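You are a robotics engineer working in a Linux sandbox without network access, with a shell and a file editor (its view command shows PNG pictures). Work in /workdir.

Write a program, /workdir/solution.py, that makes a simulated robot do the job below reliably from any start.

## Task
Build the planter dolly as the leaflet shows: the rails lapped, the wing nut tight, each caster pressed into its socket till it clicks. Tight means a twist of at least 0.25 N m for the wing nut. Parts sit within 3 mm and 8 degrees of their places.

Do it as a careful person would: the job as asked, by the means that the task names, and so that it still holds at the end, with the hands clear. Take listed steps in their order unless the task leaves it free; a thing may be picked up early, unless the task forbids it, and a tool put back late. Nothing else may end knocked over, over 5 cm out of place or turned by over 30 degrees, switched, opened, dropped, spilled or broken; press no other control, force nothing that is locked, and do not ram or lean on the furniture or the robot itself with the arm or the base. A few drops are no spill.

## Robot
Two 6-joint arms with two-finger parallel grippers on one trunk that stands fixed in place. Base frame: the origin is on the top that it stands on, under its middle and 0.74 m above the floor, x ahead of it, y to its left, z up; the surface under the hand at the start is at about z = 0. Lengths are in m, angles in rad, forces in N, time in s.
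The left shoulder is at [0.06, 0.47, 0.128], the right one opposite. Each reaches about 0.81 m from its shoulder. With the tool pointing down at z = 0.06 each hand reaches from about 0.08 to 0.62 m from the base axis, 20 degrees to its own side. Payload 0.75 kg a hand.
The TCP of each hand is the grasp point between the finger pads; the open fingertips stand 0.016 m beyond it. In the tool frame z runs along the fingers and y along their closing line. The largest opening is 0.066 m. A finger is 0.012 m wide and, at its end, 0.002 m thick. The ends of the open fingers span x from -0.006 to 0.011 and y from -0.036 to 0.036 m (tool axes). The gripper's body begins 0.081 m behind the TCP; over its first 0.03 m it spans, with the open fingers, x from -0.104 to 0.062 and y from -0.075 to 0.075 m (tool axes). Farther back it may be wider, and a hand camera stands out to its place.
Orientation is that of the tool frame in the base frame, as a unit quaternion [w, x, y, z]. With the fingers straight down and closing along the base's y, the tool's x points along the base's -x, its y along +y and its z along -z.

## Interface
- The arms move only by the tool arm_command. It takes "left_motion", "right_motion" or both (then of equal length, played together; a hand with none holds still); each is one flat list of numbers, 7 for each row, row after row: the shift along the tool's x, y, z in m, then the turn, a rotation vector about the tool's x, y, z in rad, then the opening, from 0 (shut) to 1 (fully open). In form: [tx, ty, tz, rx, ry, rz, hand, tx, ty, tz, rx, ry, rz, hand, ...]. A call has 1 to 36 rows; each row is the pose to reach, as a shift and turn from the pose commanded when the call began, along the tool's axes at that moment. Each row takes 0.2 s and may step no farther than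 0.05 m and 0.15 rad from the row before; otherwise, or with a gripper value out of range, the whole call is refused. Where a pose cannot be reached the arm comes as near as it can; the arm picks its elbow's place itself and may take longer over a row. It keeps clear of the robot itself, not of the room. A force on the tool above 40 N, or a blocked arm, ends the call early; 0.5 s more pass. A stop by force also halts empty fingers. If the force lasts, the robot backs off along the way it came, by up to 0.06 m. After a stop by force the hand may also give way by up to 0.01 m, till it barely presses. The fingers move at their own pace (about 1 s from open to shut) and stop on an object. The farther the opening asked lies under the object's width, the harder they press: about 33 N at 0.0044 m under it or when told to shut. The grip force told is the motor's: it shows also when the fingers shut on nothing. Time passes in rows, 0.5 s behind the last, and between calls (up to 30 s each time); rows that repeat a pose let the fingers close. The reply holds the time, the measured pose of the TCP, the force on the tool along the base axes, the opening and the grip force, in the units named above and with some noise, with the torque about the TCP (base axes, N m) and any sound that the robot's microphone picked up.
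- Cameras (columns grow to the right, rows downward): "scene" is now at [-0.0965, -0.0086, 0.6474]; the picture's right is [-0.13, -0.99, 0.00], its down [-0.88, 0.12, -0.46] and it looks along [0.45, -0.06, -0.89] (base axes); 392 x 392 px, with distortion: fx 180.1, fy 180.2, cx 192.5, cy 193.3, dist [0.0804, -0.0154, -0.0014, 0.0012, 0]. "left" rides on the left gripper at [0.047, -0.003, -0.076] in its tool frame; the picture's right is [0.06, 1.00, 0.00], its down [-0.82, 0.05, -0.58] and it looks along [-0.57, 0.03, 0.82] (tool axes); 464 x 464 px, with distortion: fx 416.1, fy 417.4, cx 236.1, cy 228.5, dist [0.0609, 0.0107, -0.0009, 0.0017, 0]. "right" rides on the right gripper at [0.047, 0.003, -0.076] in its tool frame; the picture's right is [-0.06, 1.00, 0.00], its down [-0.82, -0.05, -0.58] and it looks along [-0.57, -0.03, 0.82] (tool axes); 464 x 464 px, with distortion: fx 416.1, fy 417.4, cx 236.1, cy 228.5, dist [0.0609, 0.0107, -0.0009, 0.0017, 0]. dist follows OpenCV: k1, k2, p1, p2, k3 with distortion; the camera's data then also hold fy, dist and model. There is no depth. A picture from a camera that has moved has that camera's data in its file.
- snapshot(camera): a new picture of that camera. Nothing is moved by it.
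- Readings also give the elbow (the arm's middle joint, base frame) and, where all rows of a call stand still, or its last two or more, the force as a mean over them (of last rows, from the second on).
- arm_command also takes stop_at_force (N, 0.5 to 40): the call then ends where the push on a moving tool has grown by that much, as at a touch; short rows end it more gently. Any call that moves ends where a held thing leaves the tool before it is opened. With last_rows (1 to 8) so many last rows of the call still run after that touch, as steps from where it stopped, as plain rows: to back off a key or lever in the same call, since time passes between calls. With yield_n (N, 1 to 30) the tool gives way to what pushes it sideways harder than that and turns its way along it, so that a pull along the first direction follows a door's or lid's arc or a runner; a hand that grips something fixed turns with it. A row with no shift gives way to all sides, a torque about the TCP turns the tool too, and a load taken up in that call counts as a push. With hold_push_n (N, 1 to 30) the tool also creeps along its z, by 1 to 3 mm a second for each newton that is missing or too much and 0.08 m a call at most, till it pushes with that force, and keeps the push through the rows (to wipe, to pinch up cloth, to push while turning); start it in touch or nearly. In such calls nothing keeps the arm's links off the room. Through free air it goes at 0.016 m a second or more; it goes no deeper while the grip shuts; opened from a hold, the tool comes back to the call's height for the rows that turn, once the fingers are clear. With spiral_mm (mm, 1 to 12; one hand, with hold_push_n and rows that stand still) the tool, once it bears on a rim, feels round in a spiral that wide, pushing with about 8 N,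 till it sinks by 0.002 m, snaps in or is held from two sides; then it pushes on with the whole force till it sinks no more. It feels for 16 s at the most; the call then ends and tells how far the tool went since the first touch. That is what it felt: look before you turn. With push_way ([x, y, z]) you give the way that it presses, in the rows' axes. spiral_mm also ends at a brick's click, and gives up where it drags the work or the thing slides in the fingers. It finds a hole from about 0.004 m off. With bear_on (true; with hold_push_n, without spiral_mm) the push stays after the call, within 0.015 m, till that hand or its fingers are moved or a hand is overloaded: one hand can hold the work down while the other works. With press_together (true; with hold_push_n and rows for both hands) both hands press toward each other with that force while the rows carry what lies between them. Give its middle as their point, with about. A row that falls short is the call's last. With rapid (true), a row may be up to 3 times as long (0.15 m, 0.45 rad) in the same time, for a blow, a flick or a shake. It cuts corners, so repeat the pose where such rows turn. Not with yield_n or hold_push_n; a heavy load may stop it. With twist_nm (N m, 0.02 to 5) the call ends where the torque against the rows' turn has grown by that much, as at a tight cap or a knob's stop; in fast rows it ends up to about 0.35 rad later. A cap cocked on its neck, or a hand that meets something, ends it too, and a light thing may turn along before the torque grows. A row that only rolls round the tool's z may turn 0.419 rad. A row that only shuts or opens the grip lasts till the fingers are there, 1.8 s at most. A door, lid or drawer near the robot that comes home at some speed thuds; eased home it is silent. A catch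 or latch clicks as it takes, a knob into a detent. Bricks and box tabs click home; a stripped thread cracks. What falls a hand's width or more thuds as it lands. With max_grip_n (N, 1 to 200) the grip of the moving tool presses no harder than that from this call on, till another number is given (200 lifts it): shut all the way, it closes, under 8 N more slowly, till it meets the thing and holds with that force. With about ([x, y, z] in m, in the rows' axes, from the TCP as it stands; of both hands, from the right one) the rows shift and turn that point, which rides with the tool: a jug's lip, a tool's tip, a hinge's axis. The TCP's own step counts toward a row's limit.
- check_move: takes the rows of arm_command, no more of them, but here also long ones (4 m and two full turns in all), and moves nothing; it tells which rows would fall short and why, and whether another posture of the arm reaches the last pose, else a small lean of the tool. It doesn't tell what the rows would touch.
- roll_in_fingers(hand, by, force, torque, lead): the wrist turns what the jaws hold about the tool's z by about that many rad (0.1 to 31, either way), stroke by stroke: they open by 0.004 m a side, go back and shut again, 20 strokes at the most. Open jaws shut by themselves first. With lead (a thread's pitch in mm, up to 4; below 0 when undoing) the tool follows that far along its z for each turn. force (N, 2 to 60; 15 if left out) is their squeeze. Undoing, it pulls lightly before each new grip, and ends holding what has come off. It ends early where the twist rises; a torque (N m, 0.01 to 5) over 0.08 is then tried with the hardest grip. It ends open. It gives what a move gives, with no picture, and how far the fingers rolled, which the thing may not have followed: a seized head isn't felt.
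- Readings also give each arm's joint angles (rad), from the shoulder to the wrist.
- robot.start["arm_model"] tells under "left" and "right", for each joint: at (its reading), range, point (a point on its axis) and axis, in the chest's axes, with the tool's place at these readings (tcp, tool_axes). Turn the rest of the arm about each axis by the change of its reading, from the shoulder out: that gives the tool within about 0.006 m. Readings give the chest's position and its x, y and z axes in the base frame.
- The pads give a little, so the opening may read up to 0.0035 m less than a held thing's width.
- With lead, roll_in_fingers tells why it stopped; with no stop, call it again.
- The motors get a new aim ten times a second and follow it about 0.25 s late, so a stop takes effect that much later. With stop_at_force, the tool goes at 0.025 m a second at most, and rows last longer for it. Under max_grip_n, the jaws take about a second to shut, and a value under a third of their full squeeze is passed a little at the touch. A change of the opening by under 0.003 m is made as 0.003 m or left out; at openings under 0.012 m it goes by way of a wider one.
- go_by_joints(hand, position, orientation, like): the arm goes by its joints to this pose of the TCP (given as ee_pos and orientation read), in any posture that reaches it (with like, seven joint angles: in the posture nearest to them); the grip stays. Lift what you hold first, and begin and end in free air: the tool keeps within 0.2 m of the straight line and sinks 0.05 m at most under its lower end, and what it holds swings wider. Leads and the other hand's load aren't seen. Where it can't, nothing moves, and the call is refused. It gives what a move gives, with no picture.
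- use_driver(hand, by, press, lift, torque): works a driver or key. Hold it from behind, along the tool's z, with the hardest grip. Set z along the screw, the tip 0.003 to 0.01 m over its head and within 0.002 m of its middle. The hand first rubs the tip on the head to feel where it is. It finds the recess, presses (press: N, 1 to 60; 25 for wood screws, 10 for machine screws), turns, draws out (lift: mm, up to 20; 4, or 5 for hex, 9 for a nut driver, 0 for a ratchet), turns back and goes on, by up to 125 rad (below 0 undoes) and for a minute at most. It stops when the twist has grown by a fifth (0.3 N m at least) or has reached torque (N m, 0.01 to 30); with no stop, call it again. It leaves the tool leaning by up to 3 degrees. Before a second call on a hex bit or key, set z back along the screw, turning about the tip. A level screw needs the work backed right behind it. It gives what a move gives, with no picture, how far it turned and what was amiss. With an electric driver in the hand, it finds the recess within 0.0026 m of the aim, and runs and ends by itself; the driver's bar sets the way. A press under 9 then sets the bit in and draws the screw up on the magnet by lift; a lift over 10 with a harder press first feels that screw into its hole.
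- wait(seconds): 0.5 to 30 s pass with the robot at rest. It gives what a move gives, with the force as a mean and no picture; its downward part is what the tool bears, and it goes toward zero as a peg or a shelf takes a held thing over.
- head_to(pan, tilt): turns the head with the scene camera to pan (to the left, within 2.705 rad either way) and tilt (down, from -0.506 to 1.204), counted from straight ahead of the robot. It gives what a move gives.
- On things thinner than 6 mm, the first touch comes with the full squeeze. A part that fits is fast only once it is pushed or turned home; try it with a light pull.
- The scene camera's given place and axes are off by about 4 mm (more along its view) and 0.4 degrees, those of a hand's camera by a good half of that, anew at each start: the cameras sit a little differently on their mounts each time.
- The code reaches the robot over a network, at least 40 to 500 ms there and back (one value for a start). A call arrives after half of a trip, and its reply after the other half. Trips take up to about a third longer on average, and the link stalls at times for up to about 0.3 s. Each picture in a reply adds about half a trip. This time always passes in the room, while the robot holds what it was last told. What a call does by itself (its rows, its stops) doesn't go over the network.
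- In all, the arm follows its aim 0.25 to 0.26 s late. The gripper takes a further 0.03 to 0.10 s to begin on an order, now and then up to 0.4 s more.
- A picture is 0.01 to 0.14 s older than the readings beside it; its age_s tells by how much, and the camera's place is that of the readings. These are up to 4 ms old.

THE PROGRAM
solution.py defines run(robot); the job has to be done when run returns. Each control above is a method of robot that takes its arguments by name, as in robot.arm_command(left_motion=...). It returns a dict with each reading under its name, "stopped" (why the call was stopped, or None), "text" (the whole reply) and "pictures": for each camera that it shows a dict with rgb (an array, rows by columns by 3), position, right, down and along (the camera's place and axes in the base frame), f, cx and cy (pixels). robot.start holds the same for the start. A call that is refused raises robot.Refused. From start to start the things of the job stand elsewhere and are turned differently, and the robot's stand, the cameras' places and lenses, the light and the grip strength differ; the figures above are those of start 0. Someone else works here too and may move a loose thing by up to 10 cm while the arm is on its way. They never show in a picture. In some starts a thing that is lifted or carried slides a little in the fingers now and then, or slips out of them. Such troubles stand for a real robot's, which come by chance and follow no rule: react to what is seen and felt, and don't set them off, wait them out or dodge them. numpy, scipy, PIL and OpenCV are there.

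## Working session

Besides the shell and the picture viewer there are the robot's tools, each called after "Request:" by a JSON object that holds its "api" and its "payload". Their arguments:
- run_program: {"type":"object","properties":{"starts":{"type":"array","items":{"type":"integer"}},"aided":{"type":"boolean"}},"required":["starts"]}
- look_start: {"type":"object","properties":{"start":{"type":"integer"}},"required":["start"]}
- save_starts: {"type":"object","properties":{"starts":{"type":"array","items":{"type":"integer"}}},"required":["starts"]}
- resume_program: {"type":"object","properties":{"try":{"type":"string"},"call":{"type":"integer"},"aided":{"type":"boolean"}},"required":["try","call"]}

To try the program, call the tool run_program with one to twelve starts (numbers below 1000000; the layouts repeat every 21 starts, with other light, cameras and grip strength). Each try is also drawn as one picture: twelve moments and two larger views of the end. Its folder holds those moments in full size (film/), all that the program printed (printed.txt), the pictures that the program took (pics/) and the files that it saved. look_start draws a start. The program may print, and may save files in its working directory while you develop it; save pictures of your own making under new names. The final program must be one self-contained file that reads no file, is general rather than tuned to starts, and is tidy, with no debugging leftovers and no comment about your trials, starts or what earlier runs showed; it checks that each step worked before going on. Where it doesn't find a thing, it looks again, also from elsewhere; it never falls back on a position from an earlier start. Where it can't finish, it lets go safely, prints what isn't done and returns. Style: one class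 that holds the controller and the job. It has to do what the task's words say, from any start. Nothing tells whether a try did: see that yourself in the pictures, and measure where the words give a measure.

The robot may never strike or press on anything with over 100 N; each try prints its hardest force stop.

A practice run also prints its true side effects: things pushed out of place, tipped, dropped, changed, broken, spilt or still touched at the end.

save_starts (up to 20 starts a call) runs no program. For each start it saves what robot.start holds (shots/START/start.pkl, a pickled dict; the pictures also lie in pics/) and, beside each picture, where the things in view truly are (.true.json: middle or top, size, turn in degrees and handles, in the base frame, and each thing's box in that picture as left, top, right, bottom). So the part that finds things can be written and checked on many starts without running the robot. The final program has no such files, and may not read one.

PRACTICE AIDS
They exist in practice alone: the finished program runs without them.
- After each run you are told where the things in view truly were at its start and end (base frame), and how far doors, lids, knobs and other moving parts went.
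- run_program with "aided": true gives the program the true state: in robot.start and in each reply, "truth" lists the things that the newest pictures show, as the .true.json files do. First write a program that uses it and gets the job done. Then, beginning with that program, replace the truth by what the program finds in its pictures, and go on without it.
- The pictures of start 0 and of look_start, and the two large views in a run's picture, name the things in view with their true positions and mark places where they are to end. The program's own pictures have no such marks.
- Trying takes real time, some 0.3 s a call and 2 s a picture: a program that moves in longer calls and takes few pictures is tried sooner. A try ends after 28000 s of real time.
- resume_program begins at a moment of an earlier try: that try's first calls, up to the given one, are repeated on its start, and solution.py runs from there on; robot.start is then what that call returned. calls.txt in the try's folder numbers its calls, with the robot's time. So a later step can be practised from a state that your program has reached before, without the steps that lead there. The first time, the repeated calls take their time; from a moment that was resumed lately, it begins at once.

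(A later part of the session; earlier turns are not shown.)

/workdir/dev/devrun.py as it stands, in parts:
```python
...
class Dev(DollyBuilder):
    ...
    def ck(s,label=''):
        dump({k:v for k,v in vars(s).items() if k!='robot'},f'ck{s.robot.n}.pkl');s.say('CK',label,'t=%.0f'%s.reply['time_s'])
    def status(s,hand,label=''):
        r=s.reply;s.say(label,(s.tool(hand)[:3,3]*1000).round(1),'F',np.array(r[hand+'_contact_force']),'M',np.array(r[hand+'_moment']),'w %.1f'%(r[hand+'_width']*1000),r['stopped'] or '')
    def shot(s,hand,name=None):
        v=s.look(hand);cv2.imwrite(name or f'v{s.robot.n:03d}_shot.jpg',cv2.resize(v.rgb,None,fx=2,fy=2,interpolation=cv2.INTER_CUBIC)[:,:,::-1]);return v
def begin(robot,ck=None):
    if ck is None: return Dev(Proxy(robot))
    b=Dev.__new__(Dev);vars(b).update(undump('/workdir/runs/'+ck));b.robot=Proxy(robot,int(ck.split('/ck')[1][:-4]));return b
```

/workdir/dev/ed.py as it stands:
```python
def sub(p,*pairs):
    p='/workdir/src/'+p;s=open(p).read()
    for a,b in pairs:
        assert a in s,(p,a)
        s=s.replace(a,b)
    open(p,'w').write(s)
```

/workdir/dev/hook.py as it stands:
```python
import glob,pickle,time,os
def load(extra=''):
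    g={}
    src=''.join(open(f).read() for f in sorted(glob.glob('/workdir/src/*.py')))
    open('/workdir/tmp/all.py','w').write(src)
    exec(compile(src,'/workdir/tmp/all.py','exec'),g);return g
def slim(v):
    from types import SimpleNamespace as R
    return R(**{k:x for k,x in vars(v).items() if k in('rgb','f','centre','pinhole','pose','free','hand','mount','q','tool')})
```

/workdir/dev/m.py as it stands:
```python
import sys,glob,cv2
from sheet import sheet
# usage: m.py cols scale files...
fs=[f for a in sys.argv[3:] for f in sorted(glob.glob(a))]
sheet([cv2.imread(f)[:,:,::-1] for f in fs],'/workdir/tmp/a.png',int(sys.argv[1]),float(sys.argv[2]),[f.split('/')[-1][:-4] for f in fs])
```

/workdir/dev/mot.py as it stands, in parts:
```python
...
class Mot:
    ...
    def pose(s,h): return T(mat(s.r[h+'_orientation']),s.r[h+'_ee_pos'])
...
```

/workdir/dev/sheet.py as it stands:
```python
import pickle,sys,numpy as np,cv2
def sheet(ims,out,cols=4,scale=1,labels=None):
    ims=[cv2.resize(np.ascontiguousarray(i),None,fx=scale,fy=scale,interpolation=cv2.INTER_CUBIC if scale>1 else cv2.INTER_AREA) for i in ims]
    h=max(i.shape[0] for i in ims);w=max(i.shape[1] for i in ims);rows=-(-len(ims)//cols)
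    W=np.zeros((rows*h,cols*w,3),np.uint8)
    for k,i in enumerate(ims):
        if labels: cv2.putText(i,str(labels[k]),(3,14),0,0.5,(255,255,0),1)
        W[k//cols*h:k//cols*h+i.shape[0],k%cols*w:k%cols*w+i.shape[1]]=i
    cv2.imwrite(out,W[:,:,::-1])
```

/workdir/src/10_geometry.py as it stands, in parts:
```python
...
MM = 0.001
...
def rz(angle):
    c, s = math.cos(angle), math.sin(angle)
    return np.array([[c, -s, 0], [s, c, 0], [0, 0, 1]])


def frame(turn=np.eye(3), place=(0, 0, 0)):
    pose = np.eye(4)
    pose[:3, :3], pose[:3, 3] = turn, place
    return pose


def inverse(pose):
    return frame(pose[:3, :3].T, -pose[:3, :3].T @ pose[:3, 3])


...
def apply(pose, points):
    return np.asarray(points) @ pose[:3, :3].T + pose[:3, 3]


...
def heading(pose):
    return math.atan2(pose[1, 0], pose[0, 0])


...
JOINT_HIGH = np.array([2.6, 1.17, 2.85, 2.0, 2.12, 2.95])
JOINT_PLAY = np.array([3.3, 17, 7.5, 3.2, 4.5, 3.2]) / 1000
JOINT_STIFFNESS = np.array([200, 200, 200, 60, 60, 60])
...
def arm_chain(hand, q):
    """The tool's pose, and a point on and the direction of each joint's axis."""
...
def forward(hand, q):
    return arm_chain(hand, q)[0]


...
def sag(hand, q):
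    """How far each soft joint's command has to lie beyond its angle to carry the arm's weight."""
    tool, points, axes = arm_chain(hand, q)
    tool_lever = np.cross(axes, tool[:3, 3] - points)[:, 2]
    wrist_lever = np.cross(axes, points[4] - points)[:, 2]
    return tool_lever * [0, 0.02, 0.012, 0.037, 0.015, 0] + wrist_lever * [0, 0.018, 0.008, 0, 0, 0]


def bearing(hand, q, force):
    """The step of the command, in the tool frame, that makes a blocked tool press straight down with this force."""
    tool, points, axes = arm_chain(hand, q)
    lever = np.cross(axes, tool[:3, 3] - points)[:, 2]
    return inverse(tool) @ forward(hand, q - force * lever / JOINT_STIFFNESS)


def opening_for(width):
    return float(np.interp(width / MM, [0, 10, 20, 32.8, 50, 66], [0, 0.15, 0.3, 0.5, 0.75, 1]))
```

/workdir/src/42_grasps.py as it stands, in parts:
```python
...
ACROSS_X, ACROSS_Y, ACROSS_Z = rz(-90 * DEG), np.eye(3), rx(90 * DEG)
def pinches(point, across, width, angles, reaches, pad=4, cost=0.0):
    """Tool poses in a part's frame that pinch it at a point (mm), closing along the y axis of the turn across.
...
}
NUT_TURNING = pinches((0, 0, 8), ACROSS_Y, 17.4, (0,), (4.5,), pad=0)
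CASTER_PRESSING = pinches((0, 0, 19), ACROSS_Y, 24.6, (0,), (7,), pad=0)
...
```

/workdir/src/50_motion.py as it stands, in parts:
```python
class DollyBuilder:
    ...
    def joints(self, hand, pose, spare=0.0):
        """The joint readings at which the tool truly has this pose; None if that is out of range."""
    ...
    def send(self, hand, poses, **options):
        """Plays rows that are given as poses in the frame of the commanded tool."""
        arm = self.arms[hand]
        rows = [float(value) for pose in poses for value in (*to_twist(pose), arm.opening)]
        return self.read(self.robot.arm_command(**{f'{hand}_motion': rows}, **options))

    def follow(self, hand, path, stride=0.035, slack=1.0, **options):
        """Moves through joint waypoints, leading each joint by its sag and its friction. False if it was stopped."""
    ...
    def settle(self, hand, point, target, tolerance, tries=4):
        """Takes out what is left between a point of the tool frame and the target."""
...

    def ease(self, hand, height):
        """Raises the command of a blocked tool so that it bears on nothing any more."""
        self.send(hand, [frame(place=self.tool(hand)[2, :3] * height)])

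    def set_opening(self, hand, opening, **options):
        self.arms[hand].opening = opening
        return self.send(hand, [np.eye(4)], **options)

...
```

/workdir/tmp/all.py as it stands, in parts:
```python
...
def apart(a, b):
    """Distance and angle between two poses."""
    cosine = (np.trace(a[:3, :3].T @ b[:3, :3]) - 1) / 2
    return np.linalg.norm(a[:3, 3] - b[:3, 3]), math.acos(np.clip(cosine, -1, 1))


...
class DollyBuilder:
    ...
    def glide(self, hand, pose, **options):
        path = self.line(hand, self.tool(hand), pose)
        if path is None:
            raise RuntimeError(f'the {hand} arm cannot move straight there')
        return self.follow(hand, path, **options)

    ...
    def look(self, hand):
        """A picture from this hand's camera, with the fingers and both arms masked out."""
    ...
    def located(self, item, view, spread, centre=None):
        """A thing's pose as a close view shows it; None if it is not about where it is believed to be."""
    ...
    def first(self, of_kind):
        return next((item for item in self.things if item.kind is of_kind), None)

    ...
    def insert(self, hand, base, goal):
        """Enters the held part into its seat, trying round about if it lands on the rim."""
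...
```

```bash
cd /workdir; python3 - <<'E'
import sys;sys.path.insert(0,'dev')
from ed import sub
sub('src/10_geometry.py',("JOINT_PLAY = np.array([3.3, 17, 7.5, 3.2, 4.5, 3.2]) / 1000","JOINT_PLAY = np.array([2.8, 17, 4.2, 2.2, 2.4, 2.2]) / 1000"),
('''    """The step of the command, in the tool frame, that makes a blocked tool press straight down with this force."""
    tool, points, axes = arm_chain(hand, q)
    lever = np.cross(axes, tool[:3, 3] - points)[:, 2]
    return inverse(tool) @ forward(hand, q - force * lever / JOINT_STIFFNESS)
''','''    """How far the joints' commands have to lead for a blocked tool to press straight down with this force."""
    tool, points, axes = arm_chain(hand, q)
    lever = np.cross(axes, tool[:3, 3] - points)[:, 2]
    return -force * lever / JOINT_STIFFNESS - JOINT_PLAY * np.tanh(lever / 0.05)
'''))
sub('src/50_motion.py',('''    def ease(self''','''    def bear(self, hand, force, turn=0.0, pace=0.25, **options):
        """Presses straight down with the blocked tool, then turns it about its axis, by pace a row at the most."""
        arm = self.arms[hand]
        rest = arm.q + sag(hand, arm.q)
        start, end = rest + arm.play, rest + bearing(hand, arm.q, force)
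        steps = [*np.linspace(start, end, 4)[1:], end]
        steps += list(end + np.outer(np.linspace(0, turn, math.ceil(turn / pace) + 1)[1:], np.eye(6)[5]))
        self.send(hand, [inverse(forward(hand, start)) @ forward(hand, row) for row in steps], **options)
        arm.play = np.zeros(6) if self.reply['stopped'] else steps[-1] - arm.q - sag(hand, arm.q)

    def relax(self, hand):
        """Takes the commands back to where the joints are, so that the tool presses on nothing."""
        self.follow(hand, [self.arms[hand].q])

    def ease(self'''))
sub('src/42_grasps.py',("NUT_TURNING = pinches((0, 0, 8), ACROSS_Y, 17.4, (0,), (4.5,), pad=0)","NUT_STARTING = pinches((0, 0, 9), ACROSS_Y, 17.4, (0,), (4,), pad=0)\nNUT_TURNING = pinches((0, 0, 16.3), ACROSS_X, 41, (0,), (8,), pad=0)"))
E
cat > solution.py <<'E'
import sys; sys.path.insert(0,'/workdir/dev')
from devrun import *
def run(robot):
    b=begin(robot,'021_start0/ck193.pkl');hand='right';arm=b.arms[hand];nut=arm.held;cross=b.first(CROSS_RAIL)
    def tr():
        print('   truth',[ (t['name'],t['centre'],t['yaw']) for t in b.robot.truth if t['name'] in('wing nut','cross rail')])
    b.bear(hand,6,math.pi,twist_nm=0.2);b.status(hand,'first')
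    b.relax(hand);nut.pose=b.tool(hand)@arm.grip
    nut.pose=frame(rz(heading(nut.pose)),(*nut.pose[:2,3],0.0329));arm.held=None
    for k in range(18):
        b.set_opening(hand,opening_for(0.056))
        def start():
            qs=[b.joints(hand,nut.pose@g.pose) for g in NUT_TURNING]
            return min((q for q in qs if q is not None and q[5]<JOINT_HIGH[5]-1.5),key=lambda q:abs(q[5]+1.57))
        q=start();b.follow(hand,[q]);b.status(hand,'back')
        v=b.look(hand);tr()
        p=b.located(nut,v,(0.004,0.004,0.0002,0.001,0.001,0.2));b.located(cross,v,CLOSE_SPREAD,nut.pose[:3,3])
        if p is not None: nut.pose=frame(rz(heading(p)),(*p[:2,3],nut.pose[2,3]))
        g=NUT_TURNING[0];b.settle(hand,g.spot,apply(nut.pose@g.pose,g.spot),1.5*MM,3)
        if k>7: b.ck()
        b.set_opening(hand,0);b.status(hand,'shut');q0=arm.q[5];before=b.tool(hand)
        b.bear(hand,8,min(math.pi,JOINT_HIGH[5]-q0),twist_nm=0.2);b.status(hand,k)
        turned=arm.q[5]-q0;stopped=b.reply['stopped']
        nut.pose=frame(rz(heading(nut.pose)-turned),(*b.tool(hand)[:2,3],max(0.026,nut.pose[2,3]-turned/2/math.pi*0.00125)))
        if stopped: break
        b.relax(hand)
    b.shot(hand);tr();b.ck();print(arm.q)
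E
```

```text
Traceback (most recent call last):
  File "<stdin>", line 3, in <module>
  File "/workdir/dev/ed.py", line 2, in sub
    p='/workdir/src/'+p;s=open(p).read()
                          ~~~~^^^
FileNotFoundError: [Errno 2] No such file or directory: '/workdir/src/src/10_geometry.py'
```

Request:
{"api": "resume_program", "payload": {"try": "runs/021_start0", "call": 193, "aided": true}}

```text
start 0: the program crashed; ended at 351 s after 0 calls; force stops 0; side effects: dol nut is still touched; picture: runs/023_start0/film.png
truly, at the start (base frame, m): bolt rail middle [0.341, -0.106, 0.02], turned 89.0 degrees; cross rail middle [0.108, 0.145, 0.013], turned -89.0 degrees; caster socket middle [0.491, 0.0, 0.016], turned -178.0 degrees; caster socket middle [0.212, 0.246, 0.016], turned 173.0 degrees; caster socket middle [0.377, 0.341, 0.016], turned -5.0 degrees; caster socket middle [0.29, 0.005, 0.016], turned -105.0 degrees; wing nut middle [0.145, -0.063, 0.009], turned 42.0 degrees; stem caster middle [0.445, -0.238, 0.013], turned 138.0 degrees; stem caster middle [0.255, -0.09, 0.013], turned -168.0 degrees; stem caster middle [0.402, -0.243, 0.013], turned -20.0 degrees; stem caster middle [0.401, -0.59, 0.013], turned 159.0 degrees; socket block middle [0.28, 0.125, 0.013], turned -90.0 degrees; caster block middle [0.337, -0.4, 0.018], turned -67.0 degrees; caster block middle [0.215, -0.415, 0.018], turned -90.0 degrees; leaflet middle [0.648, -0.276, 0.133], turned -85.0 degrees
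truly, at the end (base frame, m): bolt rail middle [0.225, -0.098, 0.02], turned 110.0 degrees; cross rail middle [0.225, -0.098, 0.013], turned -161.0 degrees; caster socket middle [0.491, 0.0, 0.016], turned -178.0 degrees; caster socket middle [0.212, 0.246, 0.016], turned 173.0 degrees; caster socket middle [0.377, 0.341, 0.016], turned -5.0 degrees; caster socket middle [0.29, 0.005, 0.016], turned -105.0 degrees; wing nut middle [0.225, -0.098, 0.045], turned -40.0 degrees; stem caster middle [0.406, 0.155, 0.013], turned 150.0 degrees; socket block middle [0.28, 0.125, 0.013], turned -90.0 degrees; caster block middle [0.215, -0.415, 0.018], turned -90.0 degrees; caster block middle [0.337, -0.4, 0.018], turned -67.0 degrees
Traceback (most recent call last):
  File "solution.py", line 7, in run
    b.bear(hand,6,math.pi,twist_nm=0.2);b.status(hand,'first')
    ^^^^^^
AttributeError: 'Dev' object has no attribute 'bear'
```

```bash
cd /workdir; python3 - <<'E'
import sys;sys.path.insert(0,'dev')
from ed import sub
sub('10_geometry.py',("JOINT_PLAY = np.array([3.3, 17, 7.5, 3.2, 4.5, 3.2]) / 1000","JOINT_PLAY = np.array([2.8, 17, 4.2, 2.2, 2.4, 2.2]) / 1000"),
('''    """The step of the command, in the tool frame, that makes a blocked tool press straight down with this force."""
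    tool, points, axes = arm_chain(hand, q)
    lever = np.cross(axes, tool[:3, 3] - points)[:, 2]
    return inverse(tool) @ forward(hand, q - force * lever / JOINT_STIFFNESS)
''','''    """How far the joints' commands have to lead for a blocked tool to press straight down with this force."""
    tool, points, axes = arm_chain(hand, q)
    lever = np.cross(axes, tool[:3, 3] - points)[:, 2]
    return -force * lever / JOINT_STIFFNESS - JOINT_PLAY * np.tanh(lever / 0.05)
'''))
sub('50_motion.py',('''    def ease(self''','''    def bear(self, hand, force, turn=0.0, pace=0.25, **options):
        """Presses straight down with the blocked tool, then turns it about its axis, by pace a row at the most."""
        arm = self.arms[hand]
        rest = arm.q + sag(hand, arm.q)
        start, end = rest + arm.play, rest + bearing(hand, arm.q, force)
        steps = [*np.linspace(start, end, 4)[1:], end]
        steps += list(end + np.outer(np.linspace(0, turn, math.ceil(turn / pace) + 1)[1:], np.eye(6)[5]))
        self.send(hand, [inverse(forward(hand, start)) @ forward(hand, row) for row in steps], **options)
        arm.play = np.zeros(6) if self.reply['stopped'] else steps[-1] - arm.q - sag(hand, arm.q)

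    def relax(self, hand):
        """Takes the commands back to where the joints are, so that the tool presses on nothing."""
        self.follow(hand, [self.arms[hand].q])

    def ease(self'''))
sub('42_grasps.py',("NUT_TURNING = pinches((0, 0, 8), ACROSS_Y, 17.4, (0,), (4.5,), pad=0)","NUT_STARTING = pinches((0, 0, 9), ACROSS_Y, 17.4, (0,), (4,), pad=0)\nNUT_TURNING = pinches((0, 0, 16.3), ACROSS_X, 41, (0,), (8,), pad=0)"))
E
python3 -c "
import sys;sys.path.insert(0,'dev');import devrun"
```

```text
(no output)
```

Request:
{"api": "resume_program", "payload": {"try": "runs/021_start0", "call": 193, "aided": true}}

```text
start 0: the program ran to its end; ended at 524 s after 78 calls; force stops 0; side effects: dol nut is still touched; picture: runs/024_start0/film.png
truly, at the start (base frame, m): bolt rail middle [0.341, -0.106, 0.02], turned 89.0 degrees; cross rail middle [0.108, 0.145, 0.013], turned -89.0 degrees; caster socket middle [0.491, 0.0, 0.016], turned -178.0 degrees; caster socket middle [0.212, 0.246, 0.016], turned 173.0 degrees; caster socket middle [0.377, 0.341, 0.016], turned -5.0 degrees; caster socket middle [0.29, 0.005, 0.016], turned -105.0 degrees; wing nut middle [0.145, -0.063, 0.009], turned 42.0 degrees; stem caster middle [0.445, -0.238, 0.013], turned 138.0 degrees; stem caster middle [0.255, -0.09, 0.013], turned -168.0 degrees; stem caster middle [0.402, -0.243, 0.013], turned -20.0 degrees; stem caster middle [0.401, -0.59, 0.013], turned 159.0 degrees; socket block middle [0.28, 0.125, 0.013], turned -90.0 degrees; caster block middle [0.337, -0.4, 0.018], turned -67.0 degrees; caster block middle [0.215, -0.415, 0.018], turned -90.0 degrees; leaflet middle [0.648, -0.276, 0.133], turned -85.0 degrees
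truly, at the end (base frame, m): bolt rail middle [0.218, -0.112, 0.02], turned 108.0 degrees; cross rail middle [0.218, -0.111, 0.013], turned -162.0 degrees; caster socket middle [0.491, 0.0, 0.016], turned -178.0 degrees; caster socket middle [0.212, 0.246, 0.016], turned 173.0 degrees; caster socket middle [0.377, 0.341, 0.016], turned -5.0 degrees; caster socket middle [0.29, 0.005, 0.016], turned -105.0 degrees; wing nut middle [0.218, -0.112, 0.038], turned 48.0 degrees; stem caster middle [0.406, 0.155, 0.013], turned 150.0 degrees; socket block middle [0.28, 0.125, 0.013], turned -90.0 degrees; caster block middle [0.215, -0.415, 0.018], turned -90.0 degrees; caster block middle [0.337, -0.4, 0.018], turned -67.0 degrees
.3 -0.9 -4.9] M [ 0.23 -0.05 -0.06] w 55.6 
   truth [('cross rail', [0.22, -0.11, 0.013], -162.0), ('wing nut', [0.219, -0.111, 0.04], -36.0)]
#247 sighted wing nut score 0.38/0.35 seen 175 0.996 [[-0.5 -1.3  0. ] mm [-0.   0.  -0.3] deg]
#247 sighted cross rail score 0.07/0.00 seen 127 0.992 [[ 0.8 -2.5  0. ] mm [-0.   0.   1.8] deg]
#248 settle [0.54 1.65 0.59]
#249 settle [0.01 0.34 0.42]
#250 shut [ 213.4 -114.3   53.4] F [ 3.7  7.4 -0.6] M [-0.07  0.03 -0.03] w 39.6 
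#251 7 [ 213.3 -114.2   52.5] F [ 2.7  5.3 14.3] M [0.15 0.31 0.03] w 39.6 
#254 back [ 212.4 -114.5   51.7] F [ 3.   4.3 -1.9] M [-0.17  0.09 -0.02] w 55.6 
   truth [('cross rail', [0.219, -0.111, 0.013], -162.0), ('wing nut', [0.218, -0.111, 0.039], 145.0)]
#255 sighted wing nut score 0.38/0.35 seen 181 0.996 [[-0.8 -0.5  0. ] mm [-0.  0.  0.] deg]
#255 sighted cross rail score 0.07/0.00 seen 122 0.999 [[ 0.5 -2.3  0. ] mm [-0.   0.   1.9] deg]
#255 CK  t=488
#256 shut [ 212.4 -114.5   51.9] F [ 1.3  1.2 -0.3] M [0.07 0.   0.01] w 39.6 
#257 8 [ 212.3 -114.7   50.8] F [ 0.6  0.2 12.7] M [ 0.19 -0.03  0.05] w 39.6 
#260 back [ 213.3 -114.7   51.7] F [-0.5 -3.9 -1.9] M [ 0.16 -0.08  0.01] w 55.6 
   truth [('cross rail', [0.218, -0.111, 0.013], -162.0), ('wing nut', [0.218, -0.111, 0.039], -35.0)]
#261 sighted wing nut score 0.37/0.35 seen 179 0.996 [[-0.1 -0.1  0. ] mm [-0.   0.  -0.1] deg]
#261 sighted cross rail score 0.07/0.00 seen 116 0.999 [[ 0.4 -1.9  0. ] mm [-0.   0.   1.9] deg]
#261 CK  t=503
#262 shut [ 213.3 -114.6   51.9] F [-1.9 -1.1  0.5] M [-0.08  0.07 -0.01] w 39.6 
#263 9 [ 212.5 -115.3   50.9] F [ 1.1  0.9 17. ] M [-0.04  0.32  0.04] w 39.6 
#266 back [ 212.6 -116.5   49.1] F [ 3.1  7.8 -1.8] M [-0.19  0.08  0.  ] w 55.6 
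   truth [('cross rail', [0.219, -0.111, 0.013], -162.0), ('wing nut', [0.219, -0.112, 0.038], 146.0)]
#267 sighted wing nut score 0.35/0.32 seen 182 0.996 [[0.3 0.4 0. ] mm [-0.   0.  -0.8] deg]
#267 sighted cross rail score 0.01/0.00 seen 111 0.999 [[-0.1  0.3 -0. ] mm [0. 0. 0.] deg]
#268 settle [ 0.   -0.5  -0.04]
#268 CK  t=518
#269 shut [ 212.9 -114.7   51.6] F [1.  2.4 0.2] M [ 0.   -0.08  0.  ] w 39.6 
#270 10 [ 212.5 -115.2   50.9] F [-0.2 -1.4  1.3] M [ 0.17 -0.02 -0.08] w 39.6 stopped in row 13 (right hand): the torque grew by the amount asked; the commanded pose is now the measured one
   truth [('cross rail', [0.218, -0.111, 0.013], -162.0), ('wing nut', [0.218, -0.112, 0.038], 48.0)]
#271 CK  t=524
[ 1.18  0.25  1.86 -0.01  0.99 -1.22]
```

```bash
cd /workdir; grep -v settle runs/024_start0/printed.txt | head -45 | cut -c1-170; python3 dev/m.py 3 0.5 'runs/024_start0/v198_s*.jpg' 'runs/024_start0/v267_s*.jpg' 'runs/024_start0/v271_s*.jpg'
```

```text
#194 first [ 219.1 -101.4   48.9] F [ 0.6  2.7 10.9] M [0.08 0.06 0.06] w 16.0 
#197 back [ 219.  -103.    56.4] F [ 1.9  3.9 -4.9] M [ 0.2   0.02 -0.03] w 56.0 
   truth [('cross rail', [0.224, -0.099, 0.013], -161.0), ('wing nut', [0.224, -0.099, 0.044], 141.0)]
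#198 sighted wing nut score 0.37/0.35 seen 182 0.996 [[ 0.7 -0.3  0. ] mm [-0.   0.   1.1] deg]
#198 sighted cross rail score 0.75/0.68 seen 142 0.997 [[-2.2 -2.1 -0. ] mm [-0.   0.  -0.2] deg]
#199 shut [ 218.6 -102.8   57.6] F [1.1 2.5 0. ] M [ 0.19 -0.09  0.  ] w 39.6 
#200 0 [ 217.7 -103.8   56.4] F [-0.2 -1.4 12.3] M [0.23 0.27 0.03] w 39.6 
#203 back [ 217.4 -101.8   56.6] F [ 2.8  7.6 -0.2] M [-0.18  0.02  0.02] w 55.6 
   truth [('cross rail', [0.224, -0.1, 0.013], -161.0), ('wing nut', [0.224, -0.1, 0.044], -39.0)]
#204 sighted wing nut score 0.37/0.36 seen 179 0.996 [[0.4 0.4 0. ] mm [-0.   0.  -0.2] deg]
#204 sighted cross rail score 0.70/0.69 seen 183 0.996 [[-1.9 -2.7 -0.2] mm [-0.   0.  -0.2] deg]
#207 shut [ 217.3 -104.8   56.2] F [ 2.4  6.  -0.3] M [ 0.01 -0.04 -0.02] w 39.6 
#208 1 [ 217.8 -105.2   55.2] F [-0.3 -1.8 10.7] M [ 0.26 -0.08  0.03] w 39.6 
#211 back [ 218.  -105.4   57.1] F [ 1.2  1.7 -3.6] M [ 0.15 -0.02 -0.04] w 55.6 
   truth [('cross rail', [0.223, -0.103, 0.013], -161.0), ('wing nut', [0.223, -0.103, 0.043], 142.0)]
#212 sighted wing nut score 0.37/0.35 seen 169 0.996 [[-0.7 -1.5  0. ] mm [-0.   0.  -0.3] deg]
#212 sighted cross rail score 0.74/0.69 seen 181 0.988 [[-3.3 -6.2 -0.1] mm [-0.   0.  -0.2] deg]
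#216 shut [ 217.3 -106.5   56.9] F [-0.1  0.8  0.4] M [-0.03 -0.1   0.03] w 39.6 
#217 2 [ 217.  -106.7   55.6] F [ 0.6  1.6 12.1] M [-0.05 -0.17  0.04] w 39.6 
#220 back [ 216.1 -106.7   53.7] F [-2.7 -5.9 -0.3] M [ 0.14 -0.11  0.03] w 55.6 
   truth [('cross rail', [0.223, -0.103, 0.013], -161.0), ('wing nut', [0.223, -0.103, 0.042], -38.0)]
#221 sighted wing nut score 0.37/0.35 seen 178 0.996 [[ 0.2  0.1 -0. ] mm [-0.   0.   0.4] deg]
#221 sighted cross rail score 0.74/0.69 seen 134 0.997 [[-2.9 -6.  -0.1] mm [-0.   0.  -0.2] deg]
#222 shut [ 216.2 -106.9   53.8] F [-3.3 -6.3  0.5] M [ 0.18 -0.12  0.02] w 39.6 
#223 3 [ 215.5 -109.    49.1] F [-0.7 -1.5  7.2] M [0.09 0.14 0.04] w 37.6 
#226 back [ 215.5 -109.7   54.1] F [ 1.9  4.4 -2.6] M [ 0.19 -0.04 -0.04] w 55.6 
   truth [('cross rail', [0.221, -0.106, 0.013], -161.0), ('wing nut', [0.221, -0.107, 0.042], 142.0)]
#227 sighted wing nut score 0.37/0.36 seen 174 0.996 [[-0.3 -1.   0. ] mm [-0.   0.  -0.3] deg]
#227 sighted cross rail score 0.56/0.00 seen 177 0.996 [[ 2.5 -7.  -0.1] mm [-0.  -0.  -0.9] deg]
#228 shut [ 215.2 -110.1   55.4] F [1.7 2.1 0.2] M [ 0.19 -0.08  0.02] w 39.6 
#229 4 [ 214.9 -110.9   54. ] F [-0.2 -0.3 15.8] M [-0.08  0.37  0.07] w 39.6 
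#232 back [ 215.8 -109.1   54.3] F [ 3.3  6.  -2.5] M [ 0.05 -0.04 -0.05] w 55.6 
   truth [('cross rail', [0.221, -0.107, 0.013], -161.0), ('wing nut', [0.221, -0.107, 0.041], -37.0)]
#233 sighted wing nut score 0.39/0.35 seen 172 0.996 [[0.5 0.2 0. ] mm [ 0.  -0.  -0.5] deg]
#233 sighted cross rail score 0.56/0.00 seen 179 0.998 [[ 2.6 -7.5 -0.1] mm [-0. -0. -1.] deg]
#235 shut [ 215.3 -110.8   53.9] F [ 2.3  6.8 -0.1] M [ 0.08 -0.01 -0.03] w 39.6 
#236 5 [ 215.  -111.1   53. ] F [ 1.6  4.9 12.7] M [-0.12 -0.03 -0.01] w 39.6 
#239 back [ 216.8 -110.8   53.5] F [ 0.2  2.1 -0.7] M [-0.18  0.03  0.01] w 55.6 
   truth [('cross rail', [0.221, -0.108, 0.013], -162.0), ('wing nut', [0.22, -0.108, 0.041], 143.0)]
#240 sighted wing nut score 0.38/0.35 seen 172 0.996 [[-0.5 -0.5  0. ] mm [-0.   0.   0.3] deg]
#240 sighted cross rail score 0.59/0.00 seen 175 0.996 [[ 2.8 -8.2 -0.1] mm [-0.  -0.  -1.2] deg]
#242 shut [ 213.7 -112.9   52.4] F [ 3.7  7.  -0.2] M [ 0.05 -0.04  0.03] w 39.6 
#243 6 [ 214.  -113.1   51.8] F [ 1.   0.  10.2] M [0.46 0.26 0.02] w 39.6 
#246 back [ 214.1 -112.7   53.6] F [-0.3 -0.9 -4.9] M [ 0.23 -0.05 -0.06] w 55.6 
   truth [('cross rail', [0.22, -0.11, 0.013], -162.0), ('wing nut', [0.219, -0.111, 0.04], -36.0)]
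```

View /workdir/tmp/a.png

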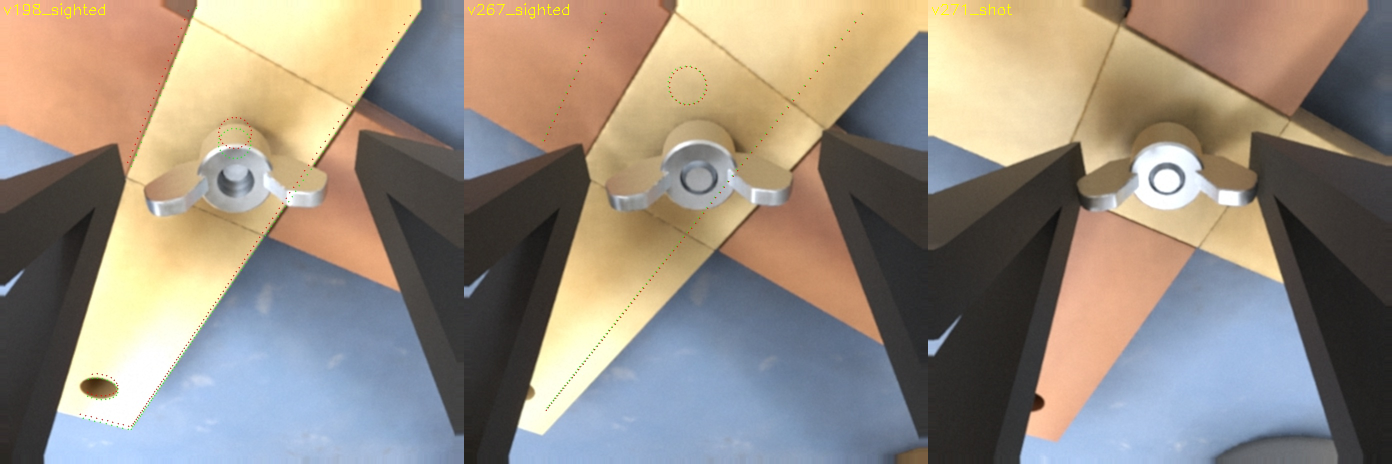

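```bash
cd /workdir; cat > solution.py <<'E'
import sys; sys.path.insert(0,'/workdir/dev')
from devrun import *
def run(robot):
    b=begin(robot,'024_start0/ck271.pkl');hand='right';arm=b.arms[hand]
    def tr():
        b.robot.snapshot(camera='right');print('   truth',[ (t['name'],t['centre'],t['yaw']) for t in b.robot.truth if t['name'] in('wing nut','cross rail')])
    b.bear(hand,14);b.status(hand,'push')
    for k in range(22):
        r=b.send(hand,[frame(rz(0.06))]*3);b.status(hand,'%.3f'%arm.q[5])
        if 'sound' in r['text']: print(r['text'][-200:])
        if k%3==2: tr()
    print([t for t in b.robot.truth if t['name']=='wing nut'])
E
```

```text
(no output)
```

Request:
{"api": "resume_program", "payload": {"try": "runs/024_start0", "call": 271, "aided": true}}

```text
start 0: the program ran to its end; ended at 554 s after 30 calls; force stops 0; side effects: dol nut is still touched; picture: runs/025_start0/film.png
truly, at the start (base frame, m): bolt rail middle [0.341, -0.106, 0.02], turned 89.0 degrees; cross rail middle [0.108, 0.145, 0.013], turned -89.0 degrees; caster socket middle [0.491, 0.0, 0.016], turned -178.0 degrees; caster socket middle [0.212, 0.246, 0.016], turned 173.0 degrees; caster socket middle [0.377, 0.341, 0.016], turned -5.0 degrees; caster socket middle [0.29, 0.005, 0.016], turned -105.0 degrees; wing nut middle [0.145, -0.063, 0.009], turned 42.0 degrees; stem caster middle [0.445, -0.238, 0.013], turned 138.0 degrees; stem caster middle [0.255, -0.09, 0.013], turned -168.0 degrees; stem caster middle [0.402, -0.243, 0.013], turned -20.0 degrees; stem caster middle [0.401, -0.59, 0.013], turned 159.0 degrees; socket block middle [0.28, 0.125, 0.013], turned -90.0 degrees; caster block middle [0.337, -0.4, 0.018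], turned -67.0 degrees; caster block middle [0.215, -0.415, 0.018], turned -90.0 degrees; leaflet middle [0.648, -0.276, 0.133], turned -85.0 degrees
truly, at the end (base frame, m): bolt rail middle [0.218, -0.113, 0.02], turned 107.0 degrees; cross rail middle [0.218, -0.112, 0.013], turned -162.0 degrees; caster socket middle [0.491, 0.0, 0.016], turned -178.0 degrees; caster socket middle [0.212, 0.246, 0.016], turned 173.0 degrees; caster socket middle [0.377, 0.341, 0.016], turned -5.0 degrees; caster socket middle [0.29, 0.005, 0.016], turned -105.0 degrees; wing nut middle [0.218, -0.113, 0.038], turned -26.0 degrees; stem caster middle [0.445, -0.238, 0.013], turned 138.0 degrees; stem caster middle [0.406, 0.155, 0.013], turned 150.0 degrees; socket block middle [0.28, 0.125, 0.013], turned -90.0 degrees; caster block middle [0.215, -0.415, 0.018], turned -90.0 degrees; caster block middle [0.337, -0.4, 0.018], turned -67.0 degrees
0.6] F [ 2.4  6.8 23.3] M [-0.02 -0.12  0.08] w 39.6 
   truth [('cross rail', [0.218, -0.111, 0.013], -162.0), ('wing nut', [0.218, -0.112, 0.038], 39.0)]
#277 -0.999 [ 212.4 -115.    50.6] F [ 1.1  2.3 22.4] M [ 0.19 -0.19  0.07] w 39.6 
#278 -0.941 [ 212.4 -115.    50.5] F [ 1.1  2.  24. ] M [ 0.07 -0.12  0.03] w 39.6 
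#279 -0.885 [ 212.3 -115.    50.5] F [ 0.2  0.7 24.1] M [ 0.13 -0.18  0.07] w 39.6 
   truth [('cross rail', [0.218, -0.111, 0.013], -162.0), ('wing nut', [0.218, -0.112, 0.038], 29.0)]
#281 -0.824 [ 212.3 -115.1   50.5] F [ 0.6  1.1 20.8] M [ 0.19 -0.27  0.07] w 39.6 
#282 -0.761 [ 212.3 -115.1   50.5] F [-0.8  1.5 24.8] M [ 0.11 -0.17  0.09] w 39.6 
#283 -0.708 [ 212.3 -115.2   50.4] F [-0.3  1.5 24.9] M [ 0.12 -0.17  0.09] w 39.6 
   truth [('cross rail', [0.218, -0.112, 0.013], -162.0), ('wing nut', [0.218, -0.112, 0.038], 19.0)]
#285 -0.642 [ 212.3 -115.1   50.5] F [-0.6  2.  22.3] M [ 0.2  -0.25  0.11] w 39.6 
#286 -0.590 [ 212.2 -115.2   50.5] F [ 0.1  1.4 21.6] M [ 0.18 -0.23  0.11] w 39.6 
#287 -0.530 [ 212.2 -115.2   50.1] F [ 1.8  6.6 27.8] M [-0.27  0.01  0.15] w 39.6 
   truth [('cross rail', [0.218, -0.112, 0.013], -162.0), ('wing nut', [0.218, -0.112, 0.038], 9.0)]
#289 -0.463 [ 212.3 -115.5   50.1] F [ 1.2  2.6 24.2] M [0.1  0.17 0.04] w 39.6 
#290 -0.405 [ 212.2 -115.4   50. ] F [ 1.3  3.5 26.2] M [-0.23  0.    0.15] w 39.6 
#291 -0.350 [ 212.2 -115.4   49.9] F [ 1.8  7.  28.2] M [-0.27  0.03  0.12] w 39.6 
   truth [('cross rail', [0.218, -0.112, 0.013], -162.0), ('wing nut', [0.218, -0.112, 0.038], -2.0)]
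#293 -0.278 [ 212.3 -115.7   49.9] F [ 1.   2.8 23.3] M [0.11 0.18 0.05] w 39.6 
#294 -0.233 [ 212.3 -115.7   49.7] F [ 2.4  7.5 28.2] M [-0.24  0.06  0.17] w 39.6 
#295 -0.167 [ 212.3 -116.    49.7] F [ 0.3  3.3 19.8] M [ 0.17 -0.19  0.13] w 39.6 
   truth [('cross rail', [0.218, -0.112, 0.013], -162.0), ('wing nut', [0.218, -0.113, 0.038], -12.0)]
#297 -0.106 [ 212.2 -115.9   49.7] F [ 1.9  4.  26.5] M [-0.27 -0.01  0.13] w 39.6 
#298 -0.047 [ 212.2 -116.    49.6] F [ 1.5  3.5 23.3] M [-0.18 -0.1   0.13] w 39.6 
#299 0.023 [ 212.2 -116.1   49.5] F [ 1.9  5.3 26.3] M [-0.13  0.24  0.08] w 39.6 
   truth [('cross rail', [0.218, -0.112, 0.013], -162.0), ('wing nut', [0.218, -0.113, 0.038], -23.0)]
#301 0.085 [ 212.1 -116.2   49.4] F [ 1.8  3.9 28.5] M [-0.2   0.23  0.07] w 39.6 
[{'name': 'wing nut', 'centre': [0.218, -0.113, 0.038], 'size': [0.041, 0.017, 0.023], 'yaw': -26.0, 'tilt': 0, 'foot_top_z': [0.026, 0.049]}]
```

```bash
cd /workdir; cat > solution.py <<'E'
import sys; sys.path.insert(0,'/workdir/dev')
from devrun import *
def run(robot):
    b=begin(robot,'024_start0/ck271.pkl');hand='right';arm=b.arms[hand];log=[]
    def tr():
        b.robot.snapshot(camera='right');return [ (t['centre'][2],t['yaw']) for t in b.robot.truth if t['name'] in('wing nut','cross rail')]
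    b.bear(hand,12,1.2);b.status(hand,'push')
    for k in range(28):
        r=b.send(hand,[frame(rz(0.1))]*3)
        print('%.2f'%arm.q[5],r['right_moment'],'z %.1f w %.1f'%(b.tool(hand)[2,3]*1000,arm.width*1000),r['text'][-100:] if 'sound' in r['text'] else '',tr() if k%3==2 else '')
E
```

```text
(no output)
```

Request:
{"api": "resume_program", "payload": {"try": "runs/024_start0", "call": 271, "aided": true}}

```text
start 0: the program ran to its end; ended at 563 s after 38 calls; force stops 0; side effects: dol lower is still touched; dol nut is still touched; picture: runs/026_start0/film.png
truly, at the start (base frame, m): bolt rail middle [0.341, -0.106, 0.02], turned 89.0 degrees; cross rail middle [0.108, 0.145, 0.013], turned -89.0 degrees; caster socket middle [0.491, 0.0, 0.016], turned -178.0 degrees; caster socket middle [0.212, 0.246, 0.016], turned 173.0 degrees; caster socket middle [0.377, 0.341, 0.016], turned -5.0 degrees; caster socket middle [0.29, 0.005, 0.016], turned -105.0 degrees; wing nut middle [0.145, -0.063, 0.009], turned 42.0 degrees; stem caster middle [0.445, -0.238, 0.013], turned 138.0 degrees; stem caster middle [0.255, -0.09, 0.013], turned -168.0 degrees; stem caster middle [0.402, -0.243, 0.013], turned -20.0 degrees; stem caster middle [0.401, -0.59, 0.013], turned 159.0 degrees; socket block middle [0.28, 0.125, 0.013], turned -90.0 degrees; caster block middle [0.337, -0.4, 0.018], turned -67.0 degrees; caster block middle [0.215, -0.415, 0.018], turned -90.0 degrees; leaflet middle [0.648, -0.276, 0.133], turned -85.0 degrees
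truly, at the end (base frame, m): bolt rail middle [0.214, -0.134, 0.02], turned 92.0 degrees; cross rail middle [0.215, -0.133, 0.013], turned -177.0 degrees; caster socket middle [0.491, 0.0, 0.016], turned -178.0 degrees; caster socket middle [0.212, 0.246, 0.016], turned 173.0 degrees; caster socket middle [0.377, 0.341, 0.016], turned -5.0 degrees; caster socket middle [0.243, 0.01, 0.016], turned -16.0 degrees; wing nut middle [0.214, -0.133, 0.038], turned -81.0 degrees; stem caster middle [0.445, -0.238, 0.013], turned 138.0 degrees; stem caster middle [0.406, 0.155, 0.013], turned 150.0 degrees; socket block middle [0.28, 0.125, 0.013], turned -90.0 degrees; caster block middle [0.215, -0.415, 0.018], turned -90.0 degrees; caster block middle [0.337, -0.4, 0.018], turned -67.0 degrees
#272 push [ 212.1 -116.    49.4] F [ 1.2  3.1 21.2] M [-0.08  0.05  0.11] w 39.6 
0.06 [0.0, 0.04, 0.05] z 49.3 w 39.6  
0.15 [-0.27, -0.09, 0.14] z 49.2 w 39.6  
0.26 [-0.17, 0.16, 0.04] z 48.6 w 39.6  [(0.013, -162.0), (0.038, -36.0)]
0.36 [0.13, -0.07, 0.05] z 44.0 w 37.2  
0.44 [0.11, -0.01, 0.2] z 43.9 w 37.2  
0.54 [0.11, 0.01, 0.3] z 43.6 w 37.2  [(0.013, -163.0), (0.038, -51.0)]
0.64 [0.27, 0.01, 0.32] z 42.6 w 36.8  
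0.73 [0.29, 0.25, 0.45] z 42.7 w 36.8  
0.84 [0.24, 0.31, 0.45] z 42.8 w 36.8  [(0.013, -163.0), (0.038, -58.0)]
0.93 [0.46, 0.45, 0.52] z 42.7 w 36.8  
1.01 [0.36, 0.32, 0.62] z 42.7 w 36.8  
1.12 [0.07, 0.24, 0.57] z 42.6 w 36.8  [(0.013, -166.0), (0.038, -71.0)]
1.27 [0.04, 0.03, 0.0] z 43.0 w 24.8  
1.37 [-0.03, -0.03, -0.09] z 43.0 w 21.6  
1.47 [-0.12, 0.05, -0.01] z 42.9 w 2.0  [(0.013, -115.0), (0.038, -19.0)]
1.56 [0.08, -0.12, 0.09] z 42.9 w 2.0  
1.66 [0.1, -0.07, 0.08] z 42.9 w 2.0  
1.76 [-0.12, 0.1, 0.04] z 42.9 w 1.6  [(0.013, -122.0), (0.038, -25.0)]
1.86 [0.16, -0.09, 0.15] z 42.9 w 1.6  
1.95 [0.11, -0.07, 0.1] z 42.9 w 1.6  
2.06 [0.14, -0.11, 0.12] z 42.9 w 1.6  [(0.013, -139.0), (0.038, -42.0)]
2.15 [0.16, -0.13, 0.11] z 42.9 w 1.6  
2.25 [0.11, -0.09, 0.05] z 42.9 w 1.6  
2.35 [0.18, -0.13, 0.1] z 42.9 w 1.6  [(0.013, -156.0), (0.038, -59.0)]
2.46 [0.04, 0.04, 0.07] z 43.0 w 1.6  
2.56 [0.19, -0.09, 0.08] z 43.0 w 1.6  
2.66 [0.33, -0.18, 0.08] z 43.1 w 1.6  [(0.013, -172.0), (0.038, -75.0)]
2.76 [0.28, -0.16, 0.07] z 42.9 w 1.6
```

```bash
cd /workdir; cat > solution.py <<'E'
import sys; sys.path.insert(0,'/workdir/dev')
from devrun import *
def run(robot):
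    b=begin(robot,'024_start0/ck271.pkl');hand='right';arm=b.arms[hand];nut=b.first(NUT)
    nut.pose[2,3]=0.0263
    def probe(x,reach):
        b.set_opening(hand,opening_for(0.052))
        for it in range(2):
            g=min(pinches((0,0,16.3),ACROSS_X,41,(0,),(reach,),pad=x),key=lambda g:apart(nut.pose@g.pose,b.tool(hand))[1])
            b.glide(hand,nut.pose@g.pose);b.settle(hand,g.spot,apply(nut.pose@g.pose,g.spot),0.8*MM,3)
            if it==0:
                p=b.located(nut,b.look(hand),(0.004,0.004,0.0002,0.001,0.001,0.2))
                if p is not None: nut.pose=frame(rz(heading(p)),(*p[:2,3],0.0263))
        b.set_opening(hand,0,max_grip_n=200)
        rel=apply(inverse(b.tool(hand))@nut.pose,(0,0,0.0163))*1000
        t=[t for t in b.robot.truth if t['name']=='wing nut'][0]
        print('PROBE x %.1f reach %.1f width %.1f'%(rel[0],16-rel[2],arm.width*1000),(nut.pose[:2,3]*1000).round(1),t['centre'],t['yaw'])
    b.note=lambda *a:None
    for x in (0,-2,-4,-6,-8,4,7,9,11,13): probe(x,5)
    for r in (1,7,9,11,13): probe(3,r)
E
```

```text
(no output)
```

Request:
{"api": "resume_program", "payload": {"try": "runs/024_start0", "call": 271, "aided": true}}

```text
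start 0: the program ran to its end; ended at 637 s after 119 calls; force stops 0; side effects: dol nut is still touched; picture: runs/027_start0/film.png
truly, at the start (base frame, m): bolt rail middle [0.341, -0.106, 0.02], turned 89.0 degrees; cross rail middle [0.108, 0.145, 0.013], turned -89.0 degrees; caster socket middle [0.491, 0.0, 0.016], turned -178.0 degrees; caster socket middle [0.212, 0.246, 0.016], turned 173.0 degrees; caster socket middle [0.377, 0.341, 0.016], turned -5.0 degrees; caster socket middle [0.29, 0.005, 0.016], turned -105.0 degrees; wing nut middle [0.145, -0.063, 0.009], turned 42.0 degrees; stem caster middle [0.445, -0.238, 0.013], turned 138.0 degrees; stem caster middle [0.255, -0.09, 0.013], turned -168.0 degrees; stem caster middle [0.402, -0.243, 0.013], turned -20.0 degrees; stem caster middle [0.401, -0.59, 0.013], turned 159.0 degrees; socket block middle [0.28, 0.125, 0.013], turned -90.0 degrees; caster block middle [0.337, -0.4, 0.018], turned -67.0 degrees; caster block middle [0.215, -0.415, 0.018], turned -90.0 degrees; leaflet middle [0.648, -0.276, 0.133], turned -85.0 degrees
truly, at the end (base frame, m): bolt rail middle [0.216, -0.109, 0.02], turned 108.0 degrees; cross rail middle [0.216, -0.109, 0.013], turned -162.0 degrees; caster socket middle [0.491, 0.0, 0.016], turned -178.0 degrees; caster socket middle [0.212, 0.246, 0.016], turned 173.0 degrees; caster socket middle [0.377, 0.341, 0.016], turned -5.0 degrees; caster socket middle [0.29, 0.005, 0.016], turned -105.0 degrees; wing nut middle [0.216, -0.109, 0.038], turned 48.0 degrees; stem caster middle [0.445, -0.238, 0.013], turned 138.0 degrees; stem caster middle [0.406, 0.155, 0.013], turned 150.0 degrees; socket block middle [0.28, 0.125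, 0.013], turned -90.0 degrees; caster block middle [0.215, -0.415, 0.018], turned -90.0 degrees; caster block middle [0.337, -0.4, 0.018], turned -67.0 degrees
PROBE x -0.6 reach 5.6 width 39.6 [ 212.7 -115.5] [0.218, -0.112, 0.038] 48.0
PROBE x -1.6 reach 4.4 width 39.6 [ 213.  -115.5] [0.219, -0.111, 0.038] 48.0
PROBE x -4.6 reach 5.0 width 39.2 [ 213.3 -115.2] [0.219, -0.112, 0.038] 48.0
PROBE x -5.9 reach 2.4 width 0.0 [ 213.  -115.4] [0.221, -0.107, 0.038] 48.0
PROBE x -8.0 reach 4.9 width 0.0 [ 213.  -115.4] [0.218, -0.108, 0.038] 48.0
PROBE x 3.5 reach 4.7 width 39.6 [ 213.  -115.4] [0.216, -0.11, 0.038] 48.0
PROBE x 7.3 reach 5.5 width 39.6 [ 213.  -115.4] [0.216, -0.11, 0.038] 48.0
PROBE x 9.7 reach 5.0 width 39.6 [ 213.  -115.4] [0.215, -0.11, 0.038] 48.0
PROBE x 11.0 reach 6.0 width 39.6 [ 213.  -115.4] [0.216, -0.11, 0.038] 48.0
PROBE x 13.6 reach 5.7 width 39.6 [ 213.  -115.4] [0.216, -0.11, 0.038] 48.0
PROBE x 4.3 reach 0.1 width 39.6 [ 213.  -115.4] [0.216, -0.11, 0.038] 48.0
PROBE x 3.0 reach 6.6 width 39.6 [ 213.  -115.4] [0.216, -0.109, 0.038] 48.0
PROBE x 2.7 reach 9.4 width 39.2 [ 213.  -115.4] [0.216, -0.109, 0.038] 48.0
PROBE x 3.4 reach 11.1 width 38.0 [ 213.  -115.4] [0.215, -0.11, 0.039] 48.0
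PROBE x 2.8 reach 13.0 width 37.6 [ 213.  -115.4] [0.216, -0.109, 0.038] 48.0
```

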